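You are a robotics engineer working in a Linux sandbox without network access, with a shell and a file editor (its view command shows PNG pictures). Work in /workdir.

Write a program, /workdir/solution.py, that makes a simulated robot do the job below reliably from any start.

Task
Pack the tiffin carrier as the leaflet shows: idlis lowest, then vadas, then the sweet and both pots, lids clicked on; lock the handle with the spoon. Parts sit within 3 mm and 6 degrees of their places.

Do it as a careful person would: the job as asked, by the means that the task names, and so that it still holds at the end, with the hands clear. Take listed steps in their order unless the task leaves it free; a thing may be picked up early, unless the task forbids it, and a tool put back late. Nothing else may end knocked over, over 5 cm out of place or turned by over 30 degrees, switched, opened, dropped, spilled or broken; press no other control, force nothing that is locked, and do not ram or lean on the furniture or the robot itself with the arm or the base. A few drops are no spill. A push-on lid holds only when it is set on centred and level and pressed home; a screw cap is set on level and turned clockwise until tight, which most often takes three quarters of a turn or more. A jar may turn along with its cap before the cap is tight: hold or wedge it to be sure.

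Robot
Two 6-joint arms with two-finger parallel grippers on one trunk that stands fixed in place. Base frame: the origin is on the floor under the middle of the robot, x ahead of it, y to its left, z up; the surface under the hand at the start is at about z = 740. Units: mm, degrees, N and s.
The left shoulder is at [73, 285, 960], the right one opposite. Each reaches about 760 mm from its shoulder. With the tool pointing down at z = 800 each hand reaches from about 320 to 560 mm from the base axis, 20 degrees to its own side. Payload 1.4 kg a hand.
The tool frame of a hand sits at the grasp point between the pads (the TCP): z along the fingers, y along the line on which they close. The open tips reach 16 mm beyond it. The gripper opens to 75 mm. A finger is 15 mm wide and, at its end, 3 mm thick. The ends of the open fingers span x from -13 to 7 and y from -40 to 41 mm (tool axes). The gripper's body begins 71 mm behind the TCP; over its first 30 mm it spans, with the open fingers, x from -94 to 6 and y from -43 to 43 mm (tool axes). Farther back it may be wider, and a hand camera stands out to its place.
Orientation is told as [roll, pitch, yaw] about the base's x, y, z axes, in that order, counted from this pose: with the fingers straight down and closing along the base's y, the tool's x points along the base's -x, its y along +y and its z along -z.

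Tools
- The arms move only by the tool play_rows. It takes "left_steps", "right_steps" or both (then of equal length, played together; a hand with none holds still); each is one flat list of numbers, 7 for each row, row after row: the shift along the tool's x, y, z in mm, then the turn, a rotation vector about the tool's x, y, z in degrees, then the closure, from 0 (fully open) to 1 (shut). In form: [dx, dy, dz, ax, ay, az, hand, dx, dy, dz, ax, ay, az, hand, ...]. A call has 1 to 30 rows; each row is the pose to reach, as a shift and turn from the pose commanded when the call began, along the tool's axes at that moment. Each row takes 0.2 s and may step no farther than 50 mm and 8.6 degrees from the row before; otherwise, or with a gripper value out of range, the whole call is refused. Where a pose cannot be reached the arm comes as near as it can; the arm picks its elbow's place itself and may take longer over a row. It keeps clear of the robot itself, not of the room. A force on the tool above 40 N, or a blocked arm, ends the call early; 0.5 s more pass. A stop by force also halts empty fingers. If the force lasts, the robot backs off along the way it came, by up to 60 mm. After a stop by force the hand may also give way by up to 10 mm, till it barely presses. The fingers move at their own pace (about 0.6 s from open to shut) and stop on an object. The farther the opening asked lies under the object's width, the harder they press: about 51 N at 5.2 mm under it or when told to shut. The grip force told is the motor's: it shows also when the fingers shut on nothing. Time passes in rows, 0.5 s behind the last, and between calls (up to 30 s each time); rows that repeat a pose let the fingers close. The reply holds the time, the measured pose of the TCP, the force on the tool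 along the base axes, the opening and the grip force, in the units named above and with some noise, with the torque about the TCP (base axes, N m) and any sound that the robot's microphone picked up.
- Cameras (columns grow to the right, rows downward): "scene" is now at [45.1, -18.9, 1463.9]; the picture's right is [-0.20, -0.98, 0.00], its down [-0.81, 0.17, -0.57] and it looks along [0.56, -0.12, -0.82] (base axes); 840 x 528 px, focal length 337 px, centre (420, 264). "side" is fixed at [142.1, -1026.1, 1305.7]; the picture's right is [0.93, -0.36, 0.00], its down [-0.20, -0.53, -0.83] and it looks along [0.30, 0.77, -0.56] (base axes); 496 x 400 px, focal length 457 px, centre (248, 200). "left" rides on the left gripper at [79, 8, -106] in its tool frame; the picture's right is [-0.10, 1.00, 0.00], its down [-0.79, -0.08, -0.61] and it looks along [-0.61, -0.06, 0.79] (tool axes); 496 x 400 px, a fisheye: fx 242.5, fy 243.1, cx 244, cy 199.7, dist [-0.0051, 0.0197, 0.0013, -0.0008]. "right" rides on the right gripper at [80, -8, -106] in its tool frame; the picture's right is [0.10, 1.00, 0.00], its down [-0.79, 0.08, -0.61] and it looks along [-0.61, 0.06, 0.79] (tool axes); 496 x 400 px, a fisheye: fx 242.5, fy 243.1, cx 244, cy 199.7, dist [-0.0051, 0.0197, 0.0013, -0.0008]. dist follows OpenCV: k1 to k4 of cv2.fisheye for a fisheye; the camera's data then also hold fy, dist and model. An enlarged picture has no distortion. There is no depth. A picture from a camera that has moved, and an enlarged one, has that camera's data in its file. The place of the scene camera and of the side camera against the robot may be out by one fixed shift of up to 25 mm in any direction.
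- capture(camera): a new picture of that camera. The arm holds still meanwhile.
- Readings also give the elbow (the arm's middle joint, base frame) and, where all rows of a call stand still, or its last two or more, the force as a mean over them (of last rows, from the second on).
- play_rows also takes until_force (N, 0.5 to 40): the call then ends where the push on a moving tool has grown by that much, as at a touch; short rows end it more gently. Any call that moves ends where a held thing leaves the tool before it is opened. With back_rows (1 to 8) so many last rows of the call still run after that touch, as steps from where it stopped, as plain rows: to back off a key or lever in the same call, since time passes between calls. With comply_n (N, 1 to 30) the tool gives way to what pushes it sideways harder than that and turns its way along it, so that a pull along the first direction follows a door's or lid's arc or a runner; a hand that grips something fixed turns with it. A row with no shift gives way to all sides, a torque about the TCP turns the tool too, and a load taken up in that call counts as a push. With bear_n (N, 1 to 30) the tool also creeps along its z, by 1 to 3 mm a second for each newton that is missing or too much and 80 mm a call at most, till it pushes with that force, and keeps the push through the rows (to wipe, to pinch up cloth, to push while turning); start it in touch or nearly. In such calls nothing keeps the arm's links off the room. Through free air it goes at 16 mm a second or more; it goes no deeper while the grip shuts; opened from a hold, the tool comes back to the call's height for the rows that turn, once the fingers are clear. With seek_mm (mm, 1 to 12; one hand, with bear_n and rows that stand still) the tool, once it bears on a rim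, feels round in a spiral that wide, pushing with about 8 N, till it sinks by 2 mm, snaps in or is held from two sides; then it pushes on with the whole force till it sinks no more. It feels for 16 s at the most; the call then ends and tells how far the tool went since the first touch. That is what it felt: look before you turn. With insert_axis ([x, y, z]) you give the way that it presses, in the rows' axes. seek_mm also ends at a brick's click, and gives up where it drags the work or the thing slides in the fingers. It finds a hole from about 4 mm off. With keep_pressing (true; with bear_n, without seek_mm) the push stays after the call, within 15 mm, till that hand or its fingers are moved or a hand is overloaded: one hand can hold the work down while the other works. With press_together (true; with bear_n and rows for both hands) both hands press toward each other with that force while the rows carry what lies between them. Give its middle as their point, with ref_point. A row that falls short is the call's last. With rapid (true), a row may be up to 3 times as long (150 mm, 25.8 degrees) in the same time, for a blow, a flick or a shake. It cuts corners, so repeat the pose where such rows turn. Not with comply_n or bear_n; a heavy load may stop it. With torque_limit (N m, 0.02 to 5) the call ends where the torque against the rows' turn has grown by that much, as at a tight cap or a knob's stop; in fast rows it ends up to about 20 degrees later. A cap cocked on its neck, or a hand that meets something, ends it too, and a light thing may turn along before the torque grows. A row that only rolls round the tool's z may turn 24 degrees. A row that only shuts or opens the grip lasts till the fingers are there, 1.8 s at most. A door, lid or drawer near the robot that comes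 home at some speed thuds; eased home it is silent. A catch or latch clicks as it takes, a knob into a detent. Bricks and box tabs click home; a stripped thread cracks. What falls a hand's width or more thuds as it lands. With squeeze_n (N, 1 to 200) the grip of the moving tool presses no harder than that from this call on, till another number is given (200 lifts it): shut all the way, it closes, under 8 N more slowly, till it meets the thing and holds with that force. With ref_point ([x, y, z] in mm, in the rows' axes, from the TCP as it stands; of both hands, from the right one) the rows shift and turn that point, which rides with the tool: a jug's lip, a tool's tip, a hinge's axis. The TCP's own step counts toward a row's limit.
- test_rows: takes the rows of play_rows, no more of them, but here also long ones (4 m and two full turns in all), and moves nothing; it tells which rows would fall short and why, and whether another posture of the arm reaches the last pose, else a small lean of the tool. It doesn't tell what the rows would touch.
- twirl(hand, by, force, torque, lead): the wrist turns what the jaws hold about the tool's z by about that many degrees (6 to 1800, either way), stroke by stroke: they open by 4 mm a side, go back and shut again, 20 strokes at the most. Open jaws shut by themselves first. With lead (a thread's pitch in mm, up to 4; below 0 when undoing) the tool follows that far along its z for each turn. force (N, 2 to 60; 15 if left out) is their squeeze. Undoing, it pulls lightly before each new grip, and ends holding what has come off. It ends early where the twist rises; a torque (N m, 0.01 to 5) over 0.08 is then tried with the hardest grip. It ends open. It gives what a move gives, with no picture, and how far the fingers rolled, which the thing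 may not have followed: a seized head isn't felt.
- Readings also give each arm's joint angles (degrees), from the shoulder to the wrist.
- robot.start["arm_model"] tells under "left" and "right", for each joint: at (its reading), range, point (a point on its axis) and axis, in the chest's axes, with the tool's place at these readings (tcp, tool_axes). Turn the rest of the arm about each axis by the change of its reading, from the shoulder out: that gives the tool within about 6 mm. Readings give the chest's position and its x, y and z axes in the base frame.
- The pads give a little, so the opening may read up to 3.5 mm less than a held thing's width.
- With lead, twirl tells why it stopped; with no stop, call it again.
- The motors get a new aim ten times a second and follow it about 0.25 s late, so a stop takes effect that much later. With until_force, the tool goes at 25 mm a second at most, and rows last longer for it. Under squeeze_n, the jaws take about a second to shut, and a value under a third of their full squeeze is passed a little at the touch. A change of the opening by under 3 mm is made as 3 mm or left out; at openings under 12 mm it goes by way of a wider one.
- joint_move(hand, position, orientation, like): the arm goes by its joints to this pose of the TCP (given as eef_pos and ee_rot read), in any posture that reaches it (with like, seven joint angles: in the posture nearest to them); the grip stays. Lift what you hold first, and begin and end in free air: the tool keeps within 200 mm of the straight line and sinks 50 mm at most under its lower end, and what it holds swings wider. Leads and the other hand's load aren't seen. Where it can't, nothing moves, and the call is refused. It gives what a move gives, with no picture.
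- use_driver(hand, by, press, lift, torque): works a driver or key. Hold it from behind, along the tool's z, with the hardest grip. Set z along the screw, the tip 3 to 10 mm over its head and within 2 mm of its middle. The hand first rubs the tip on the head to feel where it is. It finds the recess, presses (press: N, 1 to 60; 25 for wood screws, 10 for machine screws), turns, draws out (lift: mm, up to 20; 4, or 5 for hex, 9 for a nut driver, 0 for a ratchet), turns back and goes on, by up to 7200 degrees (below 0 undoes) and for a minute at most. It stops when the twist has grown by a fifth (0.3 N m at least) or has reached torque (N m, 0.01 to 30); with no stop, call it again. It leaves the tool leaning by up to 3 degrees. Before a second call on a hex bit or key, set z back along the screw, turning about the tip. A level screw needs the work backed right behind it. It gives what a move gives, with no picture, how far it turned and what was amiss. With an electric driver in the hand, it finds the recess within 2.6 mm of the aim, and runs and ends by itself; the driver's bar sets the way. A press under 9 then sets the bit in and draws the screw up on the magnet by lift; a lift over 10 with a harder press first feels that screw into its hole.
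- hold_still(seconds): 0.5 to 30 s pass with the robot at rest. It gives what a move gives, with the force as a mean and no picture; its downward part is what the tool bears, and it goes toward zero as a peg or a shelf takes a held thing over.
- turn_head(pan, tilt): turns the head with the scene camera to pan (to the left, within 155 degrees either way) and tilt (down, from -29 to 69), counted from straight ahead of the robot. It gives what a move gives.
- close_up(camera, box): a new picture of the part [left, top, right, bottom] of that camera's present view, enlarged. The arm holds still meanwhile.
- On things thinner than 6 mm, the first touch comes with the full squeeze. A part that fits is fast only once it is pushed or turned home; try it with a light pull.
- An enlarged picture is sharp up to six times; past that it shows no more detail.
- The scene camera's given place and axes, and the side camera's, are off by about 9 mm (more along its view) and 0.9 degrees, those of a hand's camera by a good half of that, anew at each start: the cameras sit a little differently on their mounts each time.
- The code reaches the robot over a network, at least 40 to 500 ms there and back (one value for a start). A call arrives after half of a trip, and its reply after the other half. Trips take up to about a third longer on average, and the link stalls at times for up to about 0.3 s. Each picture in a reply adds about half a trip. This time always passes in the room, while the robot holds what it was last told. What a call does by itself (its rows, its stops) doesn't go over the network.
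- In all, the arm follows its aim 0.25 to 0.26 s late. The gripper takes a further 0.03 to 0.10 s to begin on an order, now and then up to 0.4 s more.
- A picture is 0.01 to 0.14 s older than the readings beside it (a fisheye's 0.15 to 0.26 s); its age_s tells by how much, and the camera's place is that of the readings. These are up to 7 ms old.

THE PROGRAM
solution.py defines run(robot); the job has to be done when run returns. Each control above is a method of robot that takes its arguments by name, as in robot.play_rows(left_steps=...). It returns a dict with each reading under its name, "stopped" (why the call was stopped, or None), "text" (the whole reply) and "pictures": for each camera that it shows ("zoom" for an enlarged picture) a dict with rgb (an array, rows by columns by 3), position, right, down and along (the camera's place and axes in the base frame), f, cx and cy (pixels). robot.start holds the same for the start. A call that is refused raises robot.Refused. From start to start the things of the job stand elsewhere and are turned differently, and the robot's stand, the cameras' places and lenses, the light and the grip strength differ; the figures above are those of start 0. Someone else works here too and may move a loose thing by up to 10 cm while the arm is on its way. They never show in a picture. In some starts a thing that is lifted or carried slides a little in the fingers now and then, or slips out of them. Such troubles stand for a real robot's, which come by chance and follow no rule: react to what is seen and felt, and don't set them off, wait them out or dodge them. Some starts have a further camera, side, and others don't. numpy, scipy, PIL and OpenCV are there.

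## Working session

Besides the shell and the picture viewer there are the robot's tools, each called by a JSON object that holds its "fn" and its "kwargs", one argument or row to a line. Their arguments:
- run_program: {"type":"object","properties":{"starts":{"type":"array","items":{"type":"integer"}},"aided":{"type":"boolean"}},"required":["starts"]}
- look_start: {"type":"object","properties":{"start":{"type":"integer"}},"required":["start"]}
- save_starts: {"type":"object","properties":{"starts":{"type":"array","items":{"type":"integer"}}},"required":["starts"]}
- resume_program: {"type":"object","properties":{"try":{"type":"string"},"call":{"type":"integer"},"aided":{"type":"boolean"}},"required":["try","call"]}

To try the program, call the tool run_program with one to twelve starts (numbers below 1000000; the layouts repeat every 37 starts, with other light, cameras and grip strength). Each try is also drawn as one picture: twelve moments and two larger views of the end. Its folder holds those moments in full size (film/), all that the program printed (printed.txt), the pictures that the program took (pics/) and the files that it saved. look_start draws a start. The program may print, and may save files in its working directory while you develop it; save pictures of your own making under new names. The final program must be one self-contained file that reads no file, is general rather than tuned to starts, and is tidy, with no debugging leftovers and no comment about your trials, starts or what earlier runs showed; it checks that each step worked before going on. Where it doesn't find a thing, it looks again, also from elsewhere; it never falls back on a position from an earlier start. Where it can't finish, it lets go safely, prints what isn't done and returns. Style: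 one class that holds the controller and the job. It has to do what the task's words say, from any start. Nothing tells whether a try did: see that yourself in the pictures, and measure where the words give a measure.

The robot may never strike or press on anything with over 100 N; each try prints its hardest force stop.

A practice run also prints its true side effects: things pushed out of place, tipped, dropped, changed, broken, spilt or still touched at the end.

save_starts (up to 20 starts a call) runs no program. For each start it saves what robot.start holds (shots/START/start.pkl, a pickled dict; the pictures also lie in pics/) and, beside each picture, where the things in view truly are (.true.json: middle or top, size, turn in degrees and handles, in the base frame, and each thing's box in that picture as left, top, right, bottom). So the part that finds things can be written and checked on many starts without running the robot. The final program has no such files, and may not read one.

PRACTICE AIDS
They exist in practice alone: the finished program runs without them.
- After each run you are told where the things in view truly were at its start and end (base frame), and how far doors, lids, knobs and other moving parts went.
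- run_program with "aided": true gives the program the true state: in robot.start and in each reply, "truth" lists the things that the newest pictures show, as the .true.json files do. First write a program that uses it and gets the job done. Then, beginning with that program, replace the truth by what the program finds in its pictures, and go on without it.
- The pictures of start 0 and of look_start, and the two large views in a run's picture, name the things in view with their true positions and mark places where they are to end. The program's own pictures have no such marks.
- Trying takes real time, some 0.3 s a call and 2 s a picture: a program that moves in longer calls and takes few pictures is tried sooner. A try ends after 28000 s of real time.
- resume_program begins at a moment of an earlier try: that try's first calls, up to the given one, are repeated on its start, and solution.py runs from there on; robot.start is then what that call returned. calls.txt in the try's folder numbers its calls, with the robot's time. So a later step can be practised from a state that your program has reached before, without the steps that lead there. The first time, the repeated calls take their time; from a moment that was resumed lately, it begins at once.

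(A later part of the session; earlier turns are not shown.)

```bash
cd /workdir; wc -l src/*; cat src/g_control.py src/h_look.py
```

```text
   192 src/a_geometry.py
   142 src/b_shapes.py
   147 src/c_parts.py
   160 src/d_match.py
    98 src/e_survey.py
   124 src/f_world.py
   340 src/g_control.py
   229 src/h_look.py
   315 src/i_carry.py
   642 src/j_job.py
  2389 total


# ---------------------------------------------------------------- the robot and its job

class Trouble(Exception):
    """A step did not work."""


def raised(T, height):
    return shifted(T, height * UP)


def strayed(A, B):
    """How far two poses are apart, in millimetres or degrees."""
    way = to_vector(inverse(A) @ B)
    return max(np.linalg.norm(way[:3]), np.linalg.norm(way[3:]))


def turns_of(shape):
    """The turns after which a shape looks the same."""
    return [pose(yaw=yaw) for yaw in np.arange(0, 360, shape.period or 10)]


class TiffinPacker:
    PARKED = {"left": [70, 255, 50, 0, 16, 0], "right": [-85, 255, 50, 0, 16, 0]}
    HEAD_POSES = ((-15, 55), (-38, 58), (8, 58))
    FREE, ROOMY, LIGHT, TRIES = 1e3, 19.0, 9.0, 5

    def __init__(self, robot):
        self.robot, self.world, self.things, self.disregarded = robot, Estimate(), [], set()
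        self.arms, self.cameras, self.lenses, self.mounts, self.command = {}, {}, {}, {}, {}
        self.held = dict.fromkeys(HANDS)
        self.closure = dict.fromkeys(HANDS, 0.0)
        self.lead, self.bare_lead, self.grips = dict.fromkeys(HANDS, np.zeros(6)), {}, {}
        self.fields = DistanceField(FINGER, 1.5), DistanceField(PALM + CAMERA_ARM, 3.0)
        self.reply, self.view, self.tins, self.reserved = robot.start, None, [], []
        self.frame = self.frame_place = self.current = self.fallen = self.confirmed = None
        self.snapped, self.adrift = False, set()
        for hand in HANDS:
            shoulder = self.world.add(Body(pose(SHOULDER[hand])), [10, 5, 5, 0.5, 0.8, 0.2])
            self.arms[hand] = self.world.add(Arm(shoulder), np.r_[Arm.OFFSET, Arm.PLAY])
            self.lenses[hand], self.command[hand] = robot.start["pictures"][hand], self.reading(hand)
            self.mounts[hand] = inverse(self.reading(hand)) @ camera_pose(self.lenses[hand])
            self.cameras[hand] = self.world.add(Body(self.mounts[hand], self.arms[hand]), [6, 6, 6, 0.45, 0.45, 0.45])
        self.cameras["scene"] = self.world.add(Body(np.eye(4)), np.ones(6))
        self.take_in(robot.start)

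    # ------------------------------------------------------------ moving

    def reading(self, hand):
        R = Rotation.from_euler("xyz", self.reply[hand + "_ee_rot"], degrees=True).as_matrix()
        return pose(self.reply[hand + "_eef_pos"], R @ TOOL_DOWN)

    def take_in(self, reply):
        self.reply = reply
        self.snapped |= "snap" in reply["text"]
        for hand, arm in self.arms.items():
            self.world.move_arm(arm, joints_for(shifted(self.reading(hand), -SHOULDER[hand])))
            arm.gap = reply[hand + "_finger_gap"]

    def joints(self, hand, T):
        """What the joints read when the tool truly is at T."""
        arm = self.arms[hand]
        return joints_for(inverse(arm.parent.pose) @ T) - arm.offsets

    def can_reach(self, hand, *poses):
        return all(joint_margin(self.joints(hand, T)) > -1.5 for T in poses)

    def play(self, hand, path, shake=False, **options):
        """Moves the tool through true poses, a row for each; returns whether it ran to the end.

        A dying shake at the end frees the joints from their friction. What the tool is then still
        short by is sag, and the command leads by that from there on.
        """
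        lead, aims = self.lead[hand], [self.command[hand]]
        joints = [self.joints(hand, pose(T[:3, 3] + lead[:3], from_vector(lead)[:3, :3] @ T[:3, :3])) for T in path]
        for q in joints + (list(joints[-1] + SHAKE) if shake else []):
            aim, last = shifted(arm_chain(np.clip(q, JOINT_LOW - OVERRUN, JOINT_HIGH + 3))[0], SHOULDER[hand]), aims[-1]
            count = steps_between(last, aim, 45, 8)
            aims += [blend(last, aim, (i + 1) / count) for i in range(count)]
        if not self.send(hand, aims[1:], options):
            return False
        if shake:
            T, arm = path[-1], self.arms[hand]
            short = np.r_[T[:3, 3] - arm.position, to_vector(T @ inverse(arm.pose))[3:]]
            self.lead[hand] = np.clip(lead + 0.6 * np.clip(short, -3, 3), -LEAD_LIMIT, LEAD_LIMIT)
        return True

    def send(self, hand, aims, options, alarms=0):
        """Plays commanded poses, as many in one call as it takes."""
        while aims:
            count = 30 if steps_between(self.command[hand], aims[:30][-1], self.FREE, 60) == 1 else 20
            rows = [np.r_[to_vector(inverse(self.command[hand]) @ aim), self.closure[hand]] for aim in aims[:count]]
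            self.take_in(self.robot.play_rows(**{hand + "_steps": np.ravel(rows).tolist()}, **options))
            stopped = self.reply["stopped"]
            if not stopped:
                self.command[hand] = aims[len(rows) - 1]
            elif "row's line" in stopped:
                line = [blend(A, B, share) for A, B in pairwise([self.command[hand]] + aims[:count])
                        for share in np.linspace(0, 1, 12)]
                self.command[hand] = min(line, key=lambda T: np.linalg.norm(T[:3, 3] - self.reply[hand + "_eef_pos"]))
            else:
                self.command[hand] = self.reading(hand)
            self.check_hold(hand)
            if stopped:
                self.adrift.add(hand)
                if "left the tool" not in stopped or alarms > 2:
                    return False
                nearest = np.argmin([strayed(self.command[hand], aim) for aim in aims[:count]])
                return self.send(hand, aims[nearest:], options, alarms + 1)
            aims = aims[count:]
        return True

    def anchor(self, hand):
        """After a stop the commanded pose is known only roughly; a joint move on the spot sets it outright."""
        here, reply = self.reading(hand), self.reply
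        self.adrift.discard(hand)
        try:
            self.take_in(self.robot.joint_move(hand=hand, position=reply[hand + "_eef_pos"], orientation=reply[hand + "_ee_rot"],
                                               like=reply[hand + "_joint angles"]))
        except self.robot.Refused as refusal:
            self.note("anchor refused", str(refusal))
        self.note("anchor", to_vector(inverse(here) @ self.command[hand]), to_vector(inverse(here) @ self.reading(hand)))
        self.command[hand] = here

    def check_hold(self, hand):
        thing = self.held[hand]
        if thing is not None and (self.arms[hand].gap < thing.shape.least_gap or self.reply[hand + "_finger_force"] < 0.6):
            self.let_go(hand)
            self.fallen = hand, thing
            raise Trouble(f"the {thing.kind} slipped out of the fingers")

    def glide(self, hand, T, step=12.0, **options):
        """Moves in a straight line, by so many millimetres a row."""
        start = self.arms[hand].pose
        count = steps_between(start, T, step, 4)
        return self.play(hand, [blend(start, T, (i + 1) / count) for i in range(count)], **options)

    def miss(self, hand, T):
        """How far the tool is from a pose, in millimetres and degrees; height counts less."""
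        arm = self.arms[hand]
        return np.linalg.norm(np.r_[(T[:3, 3] - arm.position) * [1, 1, 0.6], to_vector(inverse(arm.pose) @ T)[3:]])

    def reach(self, hand, T, within=1.0, step=8.0, tries=3):
        """Goes straight to a pose and comes to rest there; returns how far off it is in the end."""
        lead = self.lead[hand]
        for _ in range(tries):
            if self.miss(hand, T) < within or not self.glide(hand, T, step, shake=True):
                break
        if self.miss(hand, T) > max(within, 4):
            self.lead[hand] = lead
        return self.miss(hand, T)

    def feel(self, hand, T, step=5.0):
        """Goes straight to a pose, giving up at a firm touch; returns whether it got there."""
        for _ in range(3):
            miss = self.miss(hand, T)
            if miss < 4 or self.glide(hand, T, step, until_force=7):
                break
            if self.miss(hand, T) > miss - 2.5:
                return False
        return self.reach(hand, T, 2.5, tries=4) < 4.5

    def set_gap(self, hand, gap, **options):
        """Works the fingers while the arm's command stays as it is."""
        self.closure[hand] = float(np.clip(1 - gap / FULL_GAP, 0, 1))
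        self.send(hand, [self.command[hand]] * 2, options)

    def let_go(self, hand):
        thing, self.held[hand] = self.held[hand], None
        if thing is not None:
            self.world.attach(thing, None)
            self.lead[hand] = self.bare_lead[hand]

    # ------------------------------------------------------------ keeping clear

    def links(self, hand, q):
        """Balls that cover the forearm and the wrist: their middles and radii."""
        arm = self.arms[hand]
        _, (_, _, elbow, pitch, wrist, _), axes = arm_chain(q + arm.offsets)
        middles = np.vstack([np.linspace(elbow, pitch, 7), wrist, wrist + 65 * axes[4]])
        return moved(arm.parent.pose, middles), np.array([50] * 7 + [42, 45])

    def things_skin(self, without=(), near=None):
        """Points on the things that stand about."""
        points = np.vstack([np.zeros((0, 3))] + [
            moved(thing.pose, thing.shape.skin) for thing in self.things if thing not in without
            and thing not in self.held.values() and (thing not in self.disregarded or thing.kind == "tin")])
        return points if near is None else points[np.linalg.norm((points - near)[:, :2], axis=1) < 330]

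    def obstacles(self, hand):
        """Points on all that the hand must not touch, the other arm and its load included."""
        other = HANDS[hand == "left"]
        middles, radii = self.links(other, self.arms[other].read)
        load = self.held[other]
        return np.vstack([self.things_skin(), (middles[:, None] + radii[:, None, None] * BALL).reshape(-1, 3),
                          moved(self.arms[other].pose, GRIPPER_SKIN)] + ([moved(load.pose, load.shape.skin)] if load else []))

    def clearance(self, hand, T, gap, points, own=None, floor=-np.inf, slack=None):
        """The least room round the arm in mm, with nearness to a joint's stop and to the trunk counted in.

        own are points that only the fingers may touch. Stops early once the room is under floor.
        With slack, stops and trunk count only where they are reached, give or take that.
        """
        q = self.joints(hand, T)
        corners = moved(T, gripper_corners(gap))
        heights = corners[:, 2] - TABLE
        leeway = min(3 * (joint_margin(q) - 1), np.hypot(*(corners - SHOULDER[hand])[:, :2].T).min() - 100)
        room = min(leeway if slack is None else 10 * (leeway + slack), 30 * heights[:48].min(), heights[48:].min() - 2)
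        if room <= max(floor, 0):
            return room
        local = moved(inverse(T), points)
        room = min(room, self.fields[0].nearest(np.c_[local[:, 0], np.abs(local[:, 1]) - gap / 2, local[:, 2]]))
        if room <= floor:
            return room
        if own is not None:
            points, local = np.vstack([points, own]), np.vstack([local, moved(inverse(T), own)])
        middles, radii = self.links(hand, q)
        tall = points[points[:, 2] > (middles[:, 2] - radii).min() - 30][::2]
        return min(room, self.fields[1].nearest(local) - 1,
                   (cdist(middles, tall).min(1, initial=self.FREE) - radii).min())

    def room_along(self, hand, poses, gap, points, own=None, floor=-np.inf):
        room = np.inf
        for T in poses:
            room = min(room, self.clearance(hand, T, gap, points, own, floor))
            if room <= floor:
                break
        return room

    def room_for(self, hand):
        """A function that tells the room round a hand and its load at a pose."""
        arm, load, points = self.arms[hand], self.held[hand], self.obstacles(hand)
        tree, slack = cKDTree(points), 4 + max(0, -3 * (joint_margin(arm.read) - 1))

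        def room(T):
            free = self.clearance(hand, T, arm.gap, points, slack=slack)
            if load is None or free < 0:
                return free
            skin = moved(T @ load.local, load.shape.skin[::1 + len(load.shape.skin) // 200])
            return min(free, tree.query(skin, distance_upper_bound=40)[0].min() - 1, skin[:, 2].min() - TABLE)
        return room

    def way_out(self, hand, T, room):
        """The best straight way from a pose to one with room round it, as poses 10 mm apart."""
        level, first, options = np.array([1, 1, 0]), room(T), []
        backward = unit(T[:3, 0] * level), unit((SHOULDER[hand] - T[:3, 3]) * level)
        for way in [UP] + [unit(UP + share * back) for share in (0.35, 0.9, 2.5) for back in backward]:
            path, rooms = [T], [first]
            while len(path) < 22 and min(first, 0) - 1 < rooms[-1] < self.ROOMY:
                path.append(shifted(T, 10 * len(path) * way))
                rooms.append(room(path[-1]))
            count = np.argmax(rooms) + 1
            least = min(rooms[1:count] or [first])
            options.append((min(least, first, 12) + 0.4 * min(max(rooms), self.ROOMY) - 0.03 * count, path[:count]))
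            if rooms[-1] >= self.ROOMY and least > min(first, 12) - 1:
                break
        return max(options, key=lambda option: option[0])[1]

    def route(self, hand, ends, is_clear):
        """A short clear way between two poses, as poses about 20 mm or 5 degrees apart; None if there is none.

        It leads over poses above the ends, and over more and more that are drawn round the straight way.
        """
        shoulder, random = self.arms[hand].parent.position, np.random.default_rng(0)
        nodes = start, end = [to_polar(shifted(T, -shoulder)) for T in ends]
        place = lambda v: shifted(from_polar(v), shoulder)

        def leg(i, j):
            a, b = nodes[i], nodes[j]
            count = max(steps_between(from_polar(a), from_polar(b), 20, 5), int(np.abs(b - a)[[0, 3]].max() / 5))
            return [place(v) for v in np.linspace(a, b, count + 1)[1:]]

        @cache
        def is_open(i, j):
            poses = leg(i, j)
            return all(is_clear(T) for T in poses[1::3] + poses[::3] + poses[2::3])

        blocked = []
        for spread in (0, 0.5, 1, 1.5):
            trials = np.array([np.r_[v[:2], v[2] + rise, v[3:]] for v in (start, end) for rise in (40, 80, 130, 190)])
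            if spread:
                trials = start + np.outer(random.uniform(-0.4, 1.4, 90).clip(0, 1), end - start)
                trials += spread * random.normal(size=trials.shape) * [12, 70, 40, 15, 10, 8]
                trials[:, 2] += random.uniform(0, 1, len(trials)) * np.maximum(70 - trials[:, 2], 0)
            nodes = nodes + [v for v in trials if is_clear(place(v))]
< truncated lines 299-317 >
...y and in a straight line; without enter it stops before that.
        """
        arm, load, room = self.arms[hand], self.held[hand], self.room_for(hand)
        out, into = self.way_out(hand, arm.pose, room), self.way_out(hand, goal, room)[::-1]

        def lowest(T):
            return min(T[2, 3] - 15, np.inf if load is None else (T @ load.local)[2, 3]) - TABLE

        def is_clear(share, T):
            away = np.linalg.norm(ends[:, :3] - T[:3, 3], axis=1)
            return (lowest(T) > share * min(62, (ends[:, 4] - 3 + 0.4 * away).min())
                    and room(T) > share * min(22, (0.7 * ends[:, 3] + 0.1 * away).min()))

        ends = np.array([np.r_[T[:3, 3], room(T), lowest(T)] for T in (out[-1], into[0])])
        for share in (1, 0.6, 0.3):
            middle = self.route(hand, (out[-1], into[0]), partial(is_clear, share))
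            if middle is not None:
                break
        else:
            raise Trouble(f"no clear way for the {hand} arm")
        if hand in self.adrift:
            self.play(hand, out[1:] + out[-1:], shake=True)
            self.anchor(hand)
            out = out[-1:]
        path = out[1:] + [blend(out[-1], middle[0], 0.4)] + middle[:-1] + [blend(([out[-1]] + middle)[-2], into[0], 0.6)]
        if not self.play(hand, path + into[:1] + (into if enter else into[:1])):
            raise Trouble(f"the {hand} arm was stopped on its way: {self.reply['stopped']}")

    def park(self, hand):
        parked = shifted(from_polar(self.PARKED[hand]), SHOULDER[hand])
        if self.miss(hand, parked) > 45:
            self.travel(hand, parked)

    def make_way(self, hand):
        """Takes the other arm out of this one's room."""
        self.park(HANDS[hand == "left"])

    # ------------------------------------------------------------ looking

    def picture(self, camera, centre=None, half=0.0):
        """A picture for which the camera stood still."""
        for _ in range(3):
            lens = self.snapshot(camera, centre, half)
            if camera not in HANDS or np.abs(to_vector(inverse(camera_pose(lens)) @ self.reading(camera) @ self.mounts[camera])
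                                             / [4, 4, 4, 0.45, 0.45, 0.45]).max() < 1:
                break
            self.note("moving", camera)
            self.send(camera, [self.command[camera]] * 2, {})
        return smoothed(lens)

    def snapshot(self, camera, centre, half):
        """A whole picture, or one enlarged to half millimetres round a point."""
        if centre is None:
            return self.robot.capture(camera=camera)["pictures"][camera]
        whole, point = self.lenses[camera], moved(inverse(self.cameras[camera].pose), centre)
        size = np.array(whole["rgb"].shape[1::-1], float)
        reach = np.clip(half * whole["f"] / np.linalg.norm(point), size[1] / 12, 0.36 * size[1])
        reach = reach * np.array([size[0] / size[1] if camera == "scene" else 1, 1])
        middle = np.clip(project(whole, point)[0], reach + 1, size - reach - 1)
        return self.robot.close_up(camera=camera, box=np.r_[middle - reach, middle + reach].tolist())["pictures"]["zoom"]

    def screens(self, camera):
        """The solids that can hide things, in a camera's axes."""
        into = inverse(self.cameras[camera].pose)
        planes = [moved_planes(into @ arm.pose, gripper_planes(arm.gap)) for arm in self.arms.values()]
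        planes += [moved_planes(into @ thing.pose, thing.shape.planes) for thing in self.things
                   if thing not in self.disregarded and np.linalg.norm(thing.position - self.cameras[camera].position) < (
                       2000 if camera == "scene" else 520)]
        return np.concatenate(planes)

    def measure(self, camera, lens, body, shape, screens, least=0.42):
        """Matches one shape in a picture and takes in the result, if it is convincing.

        Where a thing fits poorly, tries whether it has been nudged or has slid in the fingers.
        """
        eye = self.cameras[camera]

        def attempt():
            fit = match(lens, shape, inverse(eye.pose) @ body.pose, self.world.spread(body, eye), screens)
            return fit if fit and fit.line.share > 0.22 and fit.score > least and fit.surprise < 36 else None

        best = attempt()
        if body.kind and (best is None or best.score < 0.62 or best.surprise > 14):
            known = self.world.covariance.copy()
            slide = 2.5 if body.parent in self.tins else 6
            self.world.loosen(self.frame if body in self.tins else body,
                              [5, 5, 4, 4, 4, 5] if body in self.held.values() else [slide, slide, 0.2, 0.1, 0.1, 5])
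            wider = attempt()
            if wider and wider.score > (max(best.score + 0.08 * (best.surprise < 14), 0.5) if best else 0.55):
                best = wider
            else:
                self.world.covariance = known
        if best:
            self.world.update(body, eye, best.change, best.information)
        return best

    def look(self, camera, things, centre=None, half=0.0):
        """Takes a picture and measures these things in it, in turn; returns those that were found."""
        lens, screens = self.picture(camera, centre, half), self.screens(camera)
        return [thing for thing in things if self.measure(camera, lens, thing, thing.shape, screens)]

    def look_at(self, camera, thing, least=0.42):
        """Looks closely at one thing; returns whether it is there."""
        middle = moved(thing.pose, 0.5 * thing.shape.height * UP)
        doubt = np.sqrt(np.trace(self.world.spread(thing, self.cameras[camera])[:3, :3]))
        half = np.hypot(thing.shape.radius, 0.5 * thing.shape.height) + 22 + 2 * doubt
        lens, screens = self.picture(camera, middle, half), self.screens(camera)
        if not self.measure(camera, lens, thing, thing.shape, screens, least):
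            return False
        if thing.shape.spun and thing.parent is None:
            yaw, gain = best_turn(lens, thing.shape, inverse(self.cameras[camera].pose) @ thing.pose)
            if abs(yaw) > 5 and gain > 0.06:
                self.world.rename(thing, pose(yaw=yaw))
                self.world.loosen(thing, [2, 2, 0, 0, 0, 3])
                self.measure(camera, lens, thing, thing.shape, screens)
        return True

    def loose(self, *kinds):
        """The things of these kinds that are not yet packed."""
        return [thing for thing in self.things if thing.kind in kinds and thing.parent is None]

    def rest_on(self, thing, support, height, within=0.3):
        """Takes in that a thing stands level at this height on the table (None) or on another thing."""
        local = thing.pose if support is None else inverse(support.pose) @ thing.pose
        self.world.constrain(thing, support, pose(np.r_[local[:2, 3], height], yaw=heading(local[:, 0])),
                             [self.FREE, self.FREE, within, within / 2, within / 2, self.FREE])

    def turn_head(self, pan, tilt):
        self.take_in(self.robot.turn_head(pan=pan, tilt=tilt))
        self.lenses["scene"] = self.picture("scene")
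        self.world.put(self.cameras["scene"], camera_pose(self.lenses["scene"]), [14, 14, 14, 0.8, 0.8, 0.8])

    def sightings(self, kinds):
        """Finds things of these kinds on the table, each place once, the surest first: kind, pose, picture."""
        eye = self.cameras["scene"].pose
        self.view = PlanView(self.picture("scene"), eye)
        zooms, trials = [], []
        for kind in kinds:
            shape = SHAPES[kind]
            spare = 5 - shape.count if kind in ("tin", "lid", "frame") else 3 * (kind in ("handle", "spoon"))
            for score, T in self.view.candidates(shape.mark, shape.count + spare):
                if not shape.grips:
                    trials.append((2 + score, kind, T, None))
                    continue
                T = raised(T, {"spoon": 11, "idli": 4, "vada": 4}.get(kind, 0))
                middle = moved(T, shape.mark.height * UP)
                zoom = next((lens for at, lens in zooms if np.linalg.norm(project(lens, moved(inverse(eye), middle))
                                                                        - at) < 120), None)
                if zoom is None:
                    zoom = self.picture("scene", middle, 200)
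                    zooms.append((project(zoom, moved(inverse(eye), middle)), zoom))
                fit, T = recognise(zoom, eye, shape, T)
                if fit > 0.4 and not (self.tins and np.linalg.norm((T[:3, 3] - self.frame.position)[:2]) < 75):
                    trials.append((fit + 0.3 * score, kind, T, zoom))
        found = []
        for _, kind, T, zoom in sorted(trials, key=lambda trial: -trial[0]):
            room = SHAPES[kind].count - sum(thing.kind == kind and thing.parent is not None for thing in self.things)
            sight = unit(T[:3, 3] + SHAPES[kind].mark.height * UP - eye[:3, 3])
            if sum(kind == other[0] for other in found) < room and all(
                    np.linalg.norm(sight - other[3]) > 0.025 or not (zoom and other[2]) for other in found):
                found.append((kind, T, zoom, sight))
        return [each[:3] for each in found]

    def survey(self, kinds):
        """Brings the list of things up to date with the head camera; returns the things it saw."""
        for hand in HANDS:
            self.park(hand)
        eye, seen = self.cameras["scene"], []
        sightings = self.sightings(kinds)
        apart = lambda thing, T: np.linalg.norm((thing.position - T[:3, 3])[:2])
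        for kind, T, zoom in sorted(sightings, key=lambda s: min((apart(t, s[1]) for t in self.loose(s[0])), default=0)):
            known = [thing for thing in self.loose(kind) if thing not in seen]
            thing = min(known, key=lambda thing: apart(thing, T), default=None)
            if thing is None:
                thing = self.world.add(Body(T, kind=kind), np.ones(6))
                self.things.append(thing)
            seen.append(thing)
            if known and zoom is None:
                continue
            self.world.put(thing, inverse(eye.pose) @ T, [8, 8, 8, 2, 2, 3], eye)
            self.world.attach(thing, None)
            self.stand(thing)
            if zoom is not None:
                self.measure("scene", zoom, thing, thing.shape, ())
        return seen

    def stand(self, thing):
        """Takes in at what height a loose thing stands: on the table, on the tray or on the spoon's rest."""
        height = 0.0
        for below in self.loose("tray", "rest"):
            local = moved(inverse(below.pose), thing.position)
            if below is not thing and (np.abs(local[:2]) < below.shape.footprint[:, :2].max(0)).all():
                height = {"tray": 4.0, "rest": 11.0}[below.kind]
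        if thing.kind == "spoon" and not self.loose("rest"):
            height = 11.0
        self.rest_on(thing, None, TABLE + height, 0.6 if height else 0.25)

    def find_all(self):
        """Finds every thing of the job, from other places of the head if need be."""
        kinds = sorted((kind for kind, shape in SHAPES.items() if shape.count), key=lambda kind: bool(SHAPES[kind].grips))
        for pan, tilt in self.HEAD_POSES:
            self.turn_head(pan, tilt)
            self.survey(kinds)
            missing = [kind for kind in kinds if len(self.loose(kind)) < SHAPES[kind].count]
            if not missing:
                self.frame = self.loose("frame")[0]
                rest = self.world.add(Body(self.loose("spoon")[0].pose @ pose((17, 0, -11)), kind="rest"), np.zeros(6))
                self.things.append(rest)
                return
        raise Trouble("did not find: " + ", ".join(missing))

    def find_again(self, thing):
        alike = ("tin", "lid") if self.tins else ("tin", "lid", "frame")
        kinds = alike if thing.kind in alike else (thing.kind,)
        for attempt, (pan, tilt) in enumerate(self.HEAD_POSES):
            if attempt:
                self.turn_head(pan, tilt)
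            if thing in self.survey(kinds):
                return
        raise Trouble(f"lost the {thing.kind}")

    def find_stack(self):
        """Finds the frame with its tins again, should it have been moved."""
        for hand in HANDS:
            self.park(hand)
        top = ([self.tins[-1]] + [thing for thing in self.things if thing.kind == "lid" and thing.parent])[-1]
        for doubt in (0, 35):
            self.world.loosen(self.frame, [doubt, doubt, 0, 0, 0, 0])
            if self.look_at("scene", top) and self.look_at("scene", self.frame):
                return
        raise Trouble("lost the carrier")

    def viewpoint(self, hand, centre, ways, distances, avoid=np.zeros((0, 3))):
        """The tool pose with most room from which the camera sees a point along one of these ways."""
        points, mount, options = np.vstack([self.obstacles(hand), avoid]), self.cameras[hand].local, []
        azimuth = heading(centre - SHOULDER[hand])
        for way, distance, off_axis, yaw in product(ways, distances, (6, 18), range(-90, 91, 15)):
            sight, across = turn(1, -off_axis) @ UP, along(azimuth + yaw + 90)
            R = Rotation.align_vectors([unit(way), across], [sight, (0, 1, 0)], [np.inf, 1])[0].as_matrix()
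            T = pose(centre - distance * unit(way) - R @ mount[:3, 3], R)
            options.append((0.03 * abs(yaw) + 0.02 * distance + 0.01 * self.miss(hand, T), T))
        best, best_value = None, -np.inf
        for cost, T in sorted(options, key=lambda option: option[0]):
            room = min(self.clearance(hand, T, self.arms[hand].gap, points), 25) if 25 - cost > best_value else 0
            if room > 8 and room - cost > best_value:
                best, best_value = T, room - cost
        if best is None:
            raise Trouble(f"no place for the {hand} camera to look from")
        return best

    def calibrate(self, hand):
        """Learns how the camera sits on the hand and how far the joints are off their readings."""
        arm, inward = self.arms[hand], -20 if hand == "left" else 10
        self.make_way(hand)
        for i, (swing, yaw, tilt, side) in enumerate(((0, 0, 12, 0), (0, 55, 24, 0), (0, -55, 24, 0), (10, 0, 30, 20))):
            polar = [inward + swing, 340 + 2 * tilt, 35, yaw, tilt, side]
            self.travel(hand, shifted(from_polar(polar), SHOULDER[hand]))
            if i < 3:
                self.set_gap(hand, (18, 45, 72)[i])
                lens = self.picture(hand, moved(arm.pose, [-8, 0, -5]), 30 + 0.8 * arm.gap)
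                self.measure(hand, lens, arm, finger_outline(arm.gap), (), least=0.5)
            near = [thing for thing in self.things if thing.shape.grips
                    and np.linalg.norm(thing.position - self.cameras[hand].position) < 520]
            rank = {"tin": 0, "lid": 0, "cap": 1, "laddoo": 1, "frame": 1, "handle": 2}
            self.look(hand, sorted(near, key=lambda thing: rank.get(thing.kind, 3)))
```

```bash
cd /workdir; cat src/i_carry.py
```

```text
    # ------------------------------------------------------------ choosing grips and places

    def hover(self, thing, grip):
        """How far above a grip the fingertips are well clear of the thing."""
        return min(thing.shape.height, 60 + grip[2, 3]) - moved(grip, [0, 0, 15])[2] + 24

    def opening(self, thing):
        """How wide the fingers go round a thing; in a tin there is little room."""
        return thing.shape.width + 7 if thing.parent is not None and thing.shape.pinch else thing.shape.opening

    def best_of(self, hand, thing, grip, poses, points, rises, gap):
        """Of these poses of a thing, the one in which a grip has most room: that room and the pose."""
        best = (-5.0, None)
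        for T in sorted(poses, key=lambda T: abs(wrap(heading(-(T @ grip)[:, 0]) - heading(T[:3, 3] - SHOULDER[hand])))):
            own = moved(T, thing.shape.skin[::3]) if thing.shape.height > 45 else None
            room = self.room_along(hand, [raised(T @ grip, rises[0])], gap, points, own, best[0])
            if room > best[0]:
                room = min(room, self.room_along(hand, [raised(T @ grip, rise) for rise in rises[1:]], gap, points,
                                                 None, best[0]))
            if room > best[0]:
                best = (room, T)
            if room > 14:
                break
        return best

    def ways_to_take(self, thing, ways, at=None):
        """Rates hands and grips for a thing as it lies, or as it would lie at another pose."""
        at = thing.pose if at is None else at
        points, rated = self.things_skin([thing], at[:3, 3]), []
        for way in ways:
            rise = self.hover(thing, way.grip)
            room, T = self.best_of(way.hand, thing, way.grip, [at @ S for S in turns_of(thing.shape)],
                                   points, (0, rise, rise / 2), self.opening(thing))
            if T is not None:
                rated.append(SimpleNamespace(**{**vars(way), "take_room": room, "symmetry": inverse(at) @ T}))
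        return rated

    def ways_to_put(self, thing, ways, place, rise):
        """Rates hands and grips for setting a thing down at a place, coming from this high above; the best first."""
        points, rated = self.things_skin([thing], place[:3, 3]), []
        for way in ways:
            room, T = self.best_of(way.hand, thing, way.grip, [place @ S for S in turns_of(thing.shape)],
                                   points, (0, rise, rise / 3, 2 * rise / 3), thing.shape.width + 6)
            if T is not None:
                rated.append(SimpleNamespace(**{**vars(way), "put_room": room, "place": T}))
        return sorted(rated, key=lambda way: -way.put_room)

    def tuned(self, thing, way, rise):
        """Searches round a way of setting down a round thing for the turn, lean and pad point with most room."""
        pinch, place, points = thing.shape.pinch, way.place, self.things_skin([thing], way.place[:3, 3])
        here = np.r_[0, to_polar(way.grip)[4:], 0]
        low, high = [-40, -10, -pinch.side, -pinch.play], [40, 50, pinch.side, pinch.play]
        for scale in (1, 1, 1, 0.5, 0.5):
            for trial in np.unique(np.clip(here + scale * np.array(list(product(
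                    (-5, 0, 5), (-4, 0, 4), (-2, 0, 2), (-2, 0, 2)))), low, high), axis=0):
                T, grip = place @ pose(yaw=trial[0]), pinch.grip(*trial[1:])
                room = self.room_along(way.hand, [raised(T @ grip, rise * share) for share in (0, 1, 0.33, 0.67)],
                                       thing.shape.width + 6, points, floor=way.put_room + 0.1)
                if room > way.put_room + 0.1:
                    here, way = trial, SimpleNamespace(hand=way.hand, grip=grip, place=T, put_room=room)
        return way

    @staticmethod
    def merit(way):
        """Room counts most; then an upright hand, whose camera sees more."""
        return (min(way.take_room, 8) + min(way.put_room, 12) + 0.1 * min(way.take_room, way.put_room, 20)
                - 0.03 * abs(lean(way.grip) - 160))

    @staticmethod
    def all_ways(grips, hands=HANDS):
        return [SimpleNamespace(hand=hand, grip=grip) for hand in hands for grip in grips]

    def keep_free(self):
        """Circles on the table that must stay free round the frame: its own, and that of the leaning hand."""
        spot = self.frame_place
        return [] if spot is None else [(spot[:3, 3], 66.0), (moved(spot, [0, -135, 0]), 35.0)]

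    def spots(self, thing):
        """Free places on the table for a thing, those with most room round them and nearest to it first."""
        shape, options = thing.shape, []
        space = self.view.space([other for other in self.things if other is not thing and other not in self.disregarded])
        spine = np.outer(np.linspace(-1, 1, 7), [shape.footprint[:, 0].max() - shape.breadth, 0, 0])
        zones = [] if thing is self.frame else self.keep_free() + self.reserved
        for x, y in product(range(240, 660, 20), range(-600, 440, 20)):
            for yaw in range(0, shape.period or 1, 30) if space([x, y])[0] > shape.breadth + 14 else ():
                T = pose((x, y, TABLE), yaw=yaw)
                room = min([space(moved(T, spine)).min()] + [
                    np.linalg.norm((moved(T, spine) - centre)[:, :2], axis=1).min() - radius
                    for centre, radius in zones]) - shape.breadth
                if room > 14:
                    options.append((min(room, 45) - 0.08 * np.linalg.norm(T[:3, 3] - thing.position), T))
        return [T for _, T in sorted(options, key=lambda option: -option[0])]

    def way_to_table(self, thing, ways, wanted=()):
        """One of these ways, with a free spot for the thing from which one of the wanted ways can take it; or None.

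        Where the fingers reach below the thing, it is let go that much above the table.
        """
        drop = np.clip(0.6 - max(moved(way.grip, gripper_corners(thing.shape.width))[:, 2].min() for way in ways), 0, 15)
        for spot in self.spots(thing):
            if wanted and not any(way.take_room > 8 for way in self.ways_to_take(thing, wanted[:4], spot)):
                continue
            way = max(self.ways_to_put(thing, ways, raised(spot, drop), 40), key=self.merit, default=None)
            if way is not None and way.put_room > 8:
                return way
        return None

    def clear_spot(self, thing, ways, wanted):
        """Moves as few small things as need be, so that there is such a spot."""
        small = [other for other in self.loose("pot", "cap", "laddoo", "handle") if other is not thing]
        self.disregarded |= set(small)
        way = self.way_to_table(thing, ways, wanted)
        for other in small if way else ():
            self.disregarded.remove(other)
            despite = self.way_to_table(thing, ways, wanted)
            if despite is None:
                self.disregarded.add(other)
            way = despite or way
        in_way = [other for other in small if other in self.disregarded]
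        self.disregarded -= set(small)
        if way is None:
            raise Trouble(f"no free spot for the {thing.kind}")
        self.reserved = [(way.place[:3, 3], thing.shape.radius + 25)]
        try:
            for other in in_way:
                self.move_aside(other)
        finally:
            self.reserved = []

    def move_aside(self, thing, wanted=()):
        """Moves a thing to a free spot, from which one of the wanted ways can take it."""
        ways = sorted(self.ways_to_take(thing, self.all_ways(thing.shape.grips)), key=lambda way: -way.take_room)
        if not ways or ways[0].take_room < 3:
            self.pull_nearer(thing)
            return
        ways = [way for way in ways if way.take_room >= min(10, 0.7 * ways[0].take_room)]
        ways = ways[::1 + len(ways) // 10]
        way = self.way_to_table(thing, ways, wanted)
        if way is None and self.reserved:
            raise Trouble(f"no free spot for the {thing.kind}")
        if way is None:
            self.clear_spot(thing, ways, wanted)
        elif self.take(thing, way):
            self.put_on_table(way.hand, way.place)

    def fetch(self, thing, place, rise, hands=HANDS, grips=None):
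        """Takes a thing up in a grip that suits its place, by way of the table if need be.

        Returns the hand, and the turn against its place with which the thing is to be set down.
        """
        tried = []
        for _ in range(7):
            spot = place()
            ways = self.ways_to_put(thing, self.all_ways(grips or thing.shape.grips, hands), spot, rise)
            if ways and thing.shape.pinch and ways[0].put_room < 9:
                firsts = ways[:2] + [way for way in ways[2:] if way.hand != ways[0].hand][:2] + ways[2:8:3]
                ways = sorted(ways + [self.tuned(thing, way, rise) for way in firsts], key=lambda way: -way.put_room)
            if not ways or ways[0].put_room < 1:
                raise Trouble(f"no grip suits the {thing.kind}'s place")
            ways = [way for way in ways if way.put_room >= min(9, 0.75 * ways[0].put_room)]
            tool = lambda way: thing.pose @ way.symmetry @ way.grip
            way = max(self.ways_to_take(thing, ways), default=None,
                      key=lambda way: self.merit(way) - 3 * sum(strayed(tool(way), T) < 8 for T in tried))
            if way is None or way.take_room < (3 if thing.parent is None else 1):
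                self.move_aside(thing, ways)
                continue
            tried.append(tool(way))
            if self.take(thing, way):
                return way.hand, inverse(spot) @ way.place
        raise Trouble(f"could not take up the {thing.kind}")

    # ------------------------------------------------------------ taking and putting

    def shut_on(self, hand, thing):
        """Shuts the fingers on a thing; returns whether they hold it."""
        arm, shape = self.arms[hand], thing.shape
        if shape.squeeze > SOFT:
            self.set_gap(hand, 0, squeeze_n=shape.squeeze)
            return shape.least_gap < arm.gap < shape.width + 5
        # A squeeze limit is passed at the touch; an opening just under the food's width is not.
        for under in np.arange(1.2, 8, 0.8):
            self.set_gap(hand, shape.width - under, squeeze_n=200)
            if self.reply[hand + "_finger_force"] > 1.6:
                return arm.gap < shape.width + 2
            self.set_gap(hand, shape.width + 3.5)
        return False

    def sure_of(self, hand, thing):
        """Looks whether a thing that the hand has come to is still there; if not, finds it anew."""
        if self.look_at(hand, thing, 0.3 if thing is self.confirmed else 0.42) or thing.parent is not None:
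            return True
        self.find_again(thing)
        self.confirmed = thing
        return False

    def grasp(self, thing, way):
        """Grips a thing; returns False, knowing anew where it lies, if that did not work."""
        hand, arm = way.hand, self.arms[way.hand]
        self.make_way(hand)
        self.world.rename(thing, way.symmetry)
        planned, rise = thing.pose @ way.grip, self.hover(thing, way.grip)
        goal = lambda height: raised(thing.pose @ way.grip, height)
        self.set_gap(hand, self.opening(thing))
        self.travel(hand, goal(rise))
        if not self.sure_of(hand, thing) or strayed(goal(0), planned) > 14 or not self.can_reach(hand, goal(0), goal(20)):
            return False
        self.reach(hand, goal(rise), within=6)
        if self.reach(hand, goal(20), within=2.5) < 6:
            self.look_at(hand, thing)
        if self.reach(hand, goal(20), within=4) > 6 or self.reach(hand, goal(0), 1.2 if thing.shape.pinch else 1.8, step=5) > 4.5:
            raise Trouble(f"something is in the way of the fingers at the {thing.kind}")
        if not self.shut_on(hand, thing):
            self.set_gap(hand, self.opening(thing))
            self.glide(hand, raised(arm.pose, rise))
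            self.world.loosen(thing, [6, 6, 0.2, 0.1, 0.1, 6])
            return False
        self.world.attach(thing, arm)
        self.held[hand], self.grips[hand], self.bare_lead[hand] = thing, way.grip, self.lead[hand]
        self.world.loosen(thing, [1.2, 1.2, 0.6, 1.5, 1.5, 1.5])
        self.world.constrain(arm, thing, way.grip, [self.FREE, 0.5] + [self.FREE] * 4)
        return True

    def take(self, thing, way):
        if not self.grasp(thing, way):
            return False
        self.lift_clear(way.hand)
        self.look_at_load(way.hand)
        return True

    def lift_clear(self, hand):
        """Draws the hand straight up; a load between the uprights until it is above what it was set on."""
        arm, load, height = self.arms[hand], self.held[hand], 30.0
        if load not in (None, self.frame) and np.linalg.norm((load.position - self.frame.position)[:2]) < 60:
            top = TABLE + UPRIGHT_TOP if load.shape.radius > 50 else self.tins[-1].position[2] + TIN_HEIGHT
            height = max(top + 15 - load.position[2], 5)
        self.glide(hand, raised(arm.pose, height), step=6)

    def look_at_load(self, hand):
        """Measures how a thing sits in the fingers, unless the camera has a tin's rim edge-on."""
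        thing = self.held[hand]
        if thing.kind != "tin" or lean(thing.local) > 143:
            self.world.loosen(thing, [0.5] * 6)
            self.look_at(hand, thing)

    def tool_for(self, hand, place):
        """Where the tool has to be for its load to be at a place."""
        return place @ inverse(self.held[hand].local)

    def release(self, hand, rise, extra=6.0):
        """Opens the fingers a little and draws the hand straight up."""
        arm, width = self.arms[hand], self.held[hand].shape.width
        self.let_go(hand)
        self.set_gap(hand, max(arm.gap, width) + extra)
        start = arm.pose
        self.play(hand, [raised(start, height) for height in np.r_[2:13:3, 18:rise:8, rise]])

    def put_on_table(self, hand, place):
        thing = self.held[hand]
        self.travel(hand, raised(self.tool_for(hand, place), 35))
        self.look_at_load(hand)
        self.reach(hand, raised(self.tool_for(hand, place), 7), within=2)
        self.glide(hand, raised(self.tool_for(hand, place), -2.5), step=2)
        self.release(hand, self.hover(thing, inverse(thing.local)), 14)
        self.world.loosen(thing, [2, 2, 3, 3, 3, 2])
        self.stand(thing)
        if not self.look_at(hand, thing):
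            self.find_again(thing)

    def pull_nearer(self, thing):
        """Drags a thing that is too far to be gripped toward the nearer shoulder, with the shut fingers laid on it."""
        if thing.kind not in PULLS or thing.parent is not None:
            raise Trouble(f"the {thing.kind} is out of reach")
        radius, height, overhang, press = PULLS[thing.kind]
        hand = min(HANDS, key=lambda hand: np.linalg.norm(thing.position - SHOULDER[hand]))
        outward, points = heading(thing.position - SHOULDER[hand]), self.things_skin([thing], thing.position)
        space, options = self.view.space([other for other in self.things if other is not thing]), []
        section = box((-5.4, 6.5), (-3, 3), (15 - overhang,))

        def touch(way, R):
            corners = section @ R.T
            return pose(thing.position + radius * way + height * UP - np.r_[corners[:, :2].mean(0), corners[:, 2].min()], R)

        for off, length in product(range(-45, 46, 15), (20, 35, 55, 80)):
            way = -along(outward + off)
            if space(thing.position + np.outer(np.linspace(10, length, 8), way)).min() < thing.shape.breadth + 5:
                continue
            for tilt, roll in product(range(40, 77, 4), (0, 90, -90)):
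                R = aimed(outward, tilt) @ turn(2, roll)
                stroke = [shifted(touch(way, R), far * way + up * UP) for far in (0, length) for up in (35, 0)]
                room = self.room_along(hand, stroke, 0, points, floor=2)
                if room > 2:
                    gain = min(length, 2 * thing.shape.radius - 10) * np.cos(off * DEG) - 0.1 * length
                    options.append((gain + 3 * min(room, 12) - 0.2 * abs(off) - 0.1 * abs(roll) - 0.1 * tilt, way, length, R))
        if not options:
            raise Trouble(f"the {thing.kind} is out of reach")
        _, way, length, R = max(options, key=lambda option: option[0])
        self.note("pull", thing.kind, hand, length, wrap(heading(-way) - outward), lean(pose(UP, R)), R[2, 1])
        self.make_way(hand)
        self.set_gap(hand, 0, squeeze_n=10)
        planned = touch(way, R)
        self.travel(hand, raised(planned, 35))
        if not self.sure_of(hand, thing) or strayed(touch(way, R), planned) > 14 or not self.can_reach(hand, touch(way, R)):
            return
        self.reach(hand, raised(touch(way, R), 10), within=2)
        start = raised(touch(way, R), -press)
        self.glide(hand, start, step=2)
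        self.note("pull touch", self.arms[hand].position - touch(way, R)[:3, 3], self.reply[hand + "_wrist_force"])
        self.play(hand, [shifted(start, far * way) for far in np.arange(4, length + 1, 4)])
        self.note("pulled", self.arms[hand].position - touch(way, R)[:3, 3], self.reply[hand + "_wrist_force"])
        self.glide(hand, raised(self.arms[hand].pose, 40), step=6)
        self.world.rename(thing, pose(inverse(thing.pose)[:3, :3] @ (length * way)))
        self.world.loosen(thing, [8, 8, 0, 0, 0, 6])
        if not self.look_at(hand, thing):
            self.find_again(thing)
```

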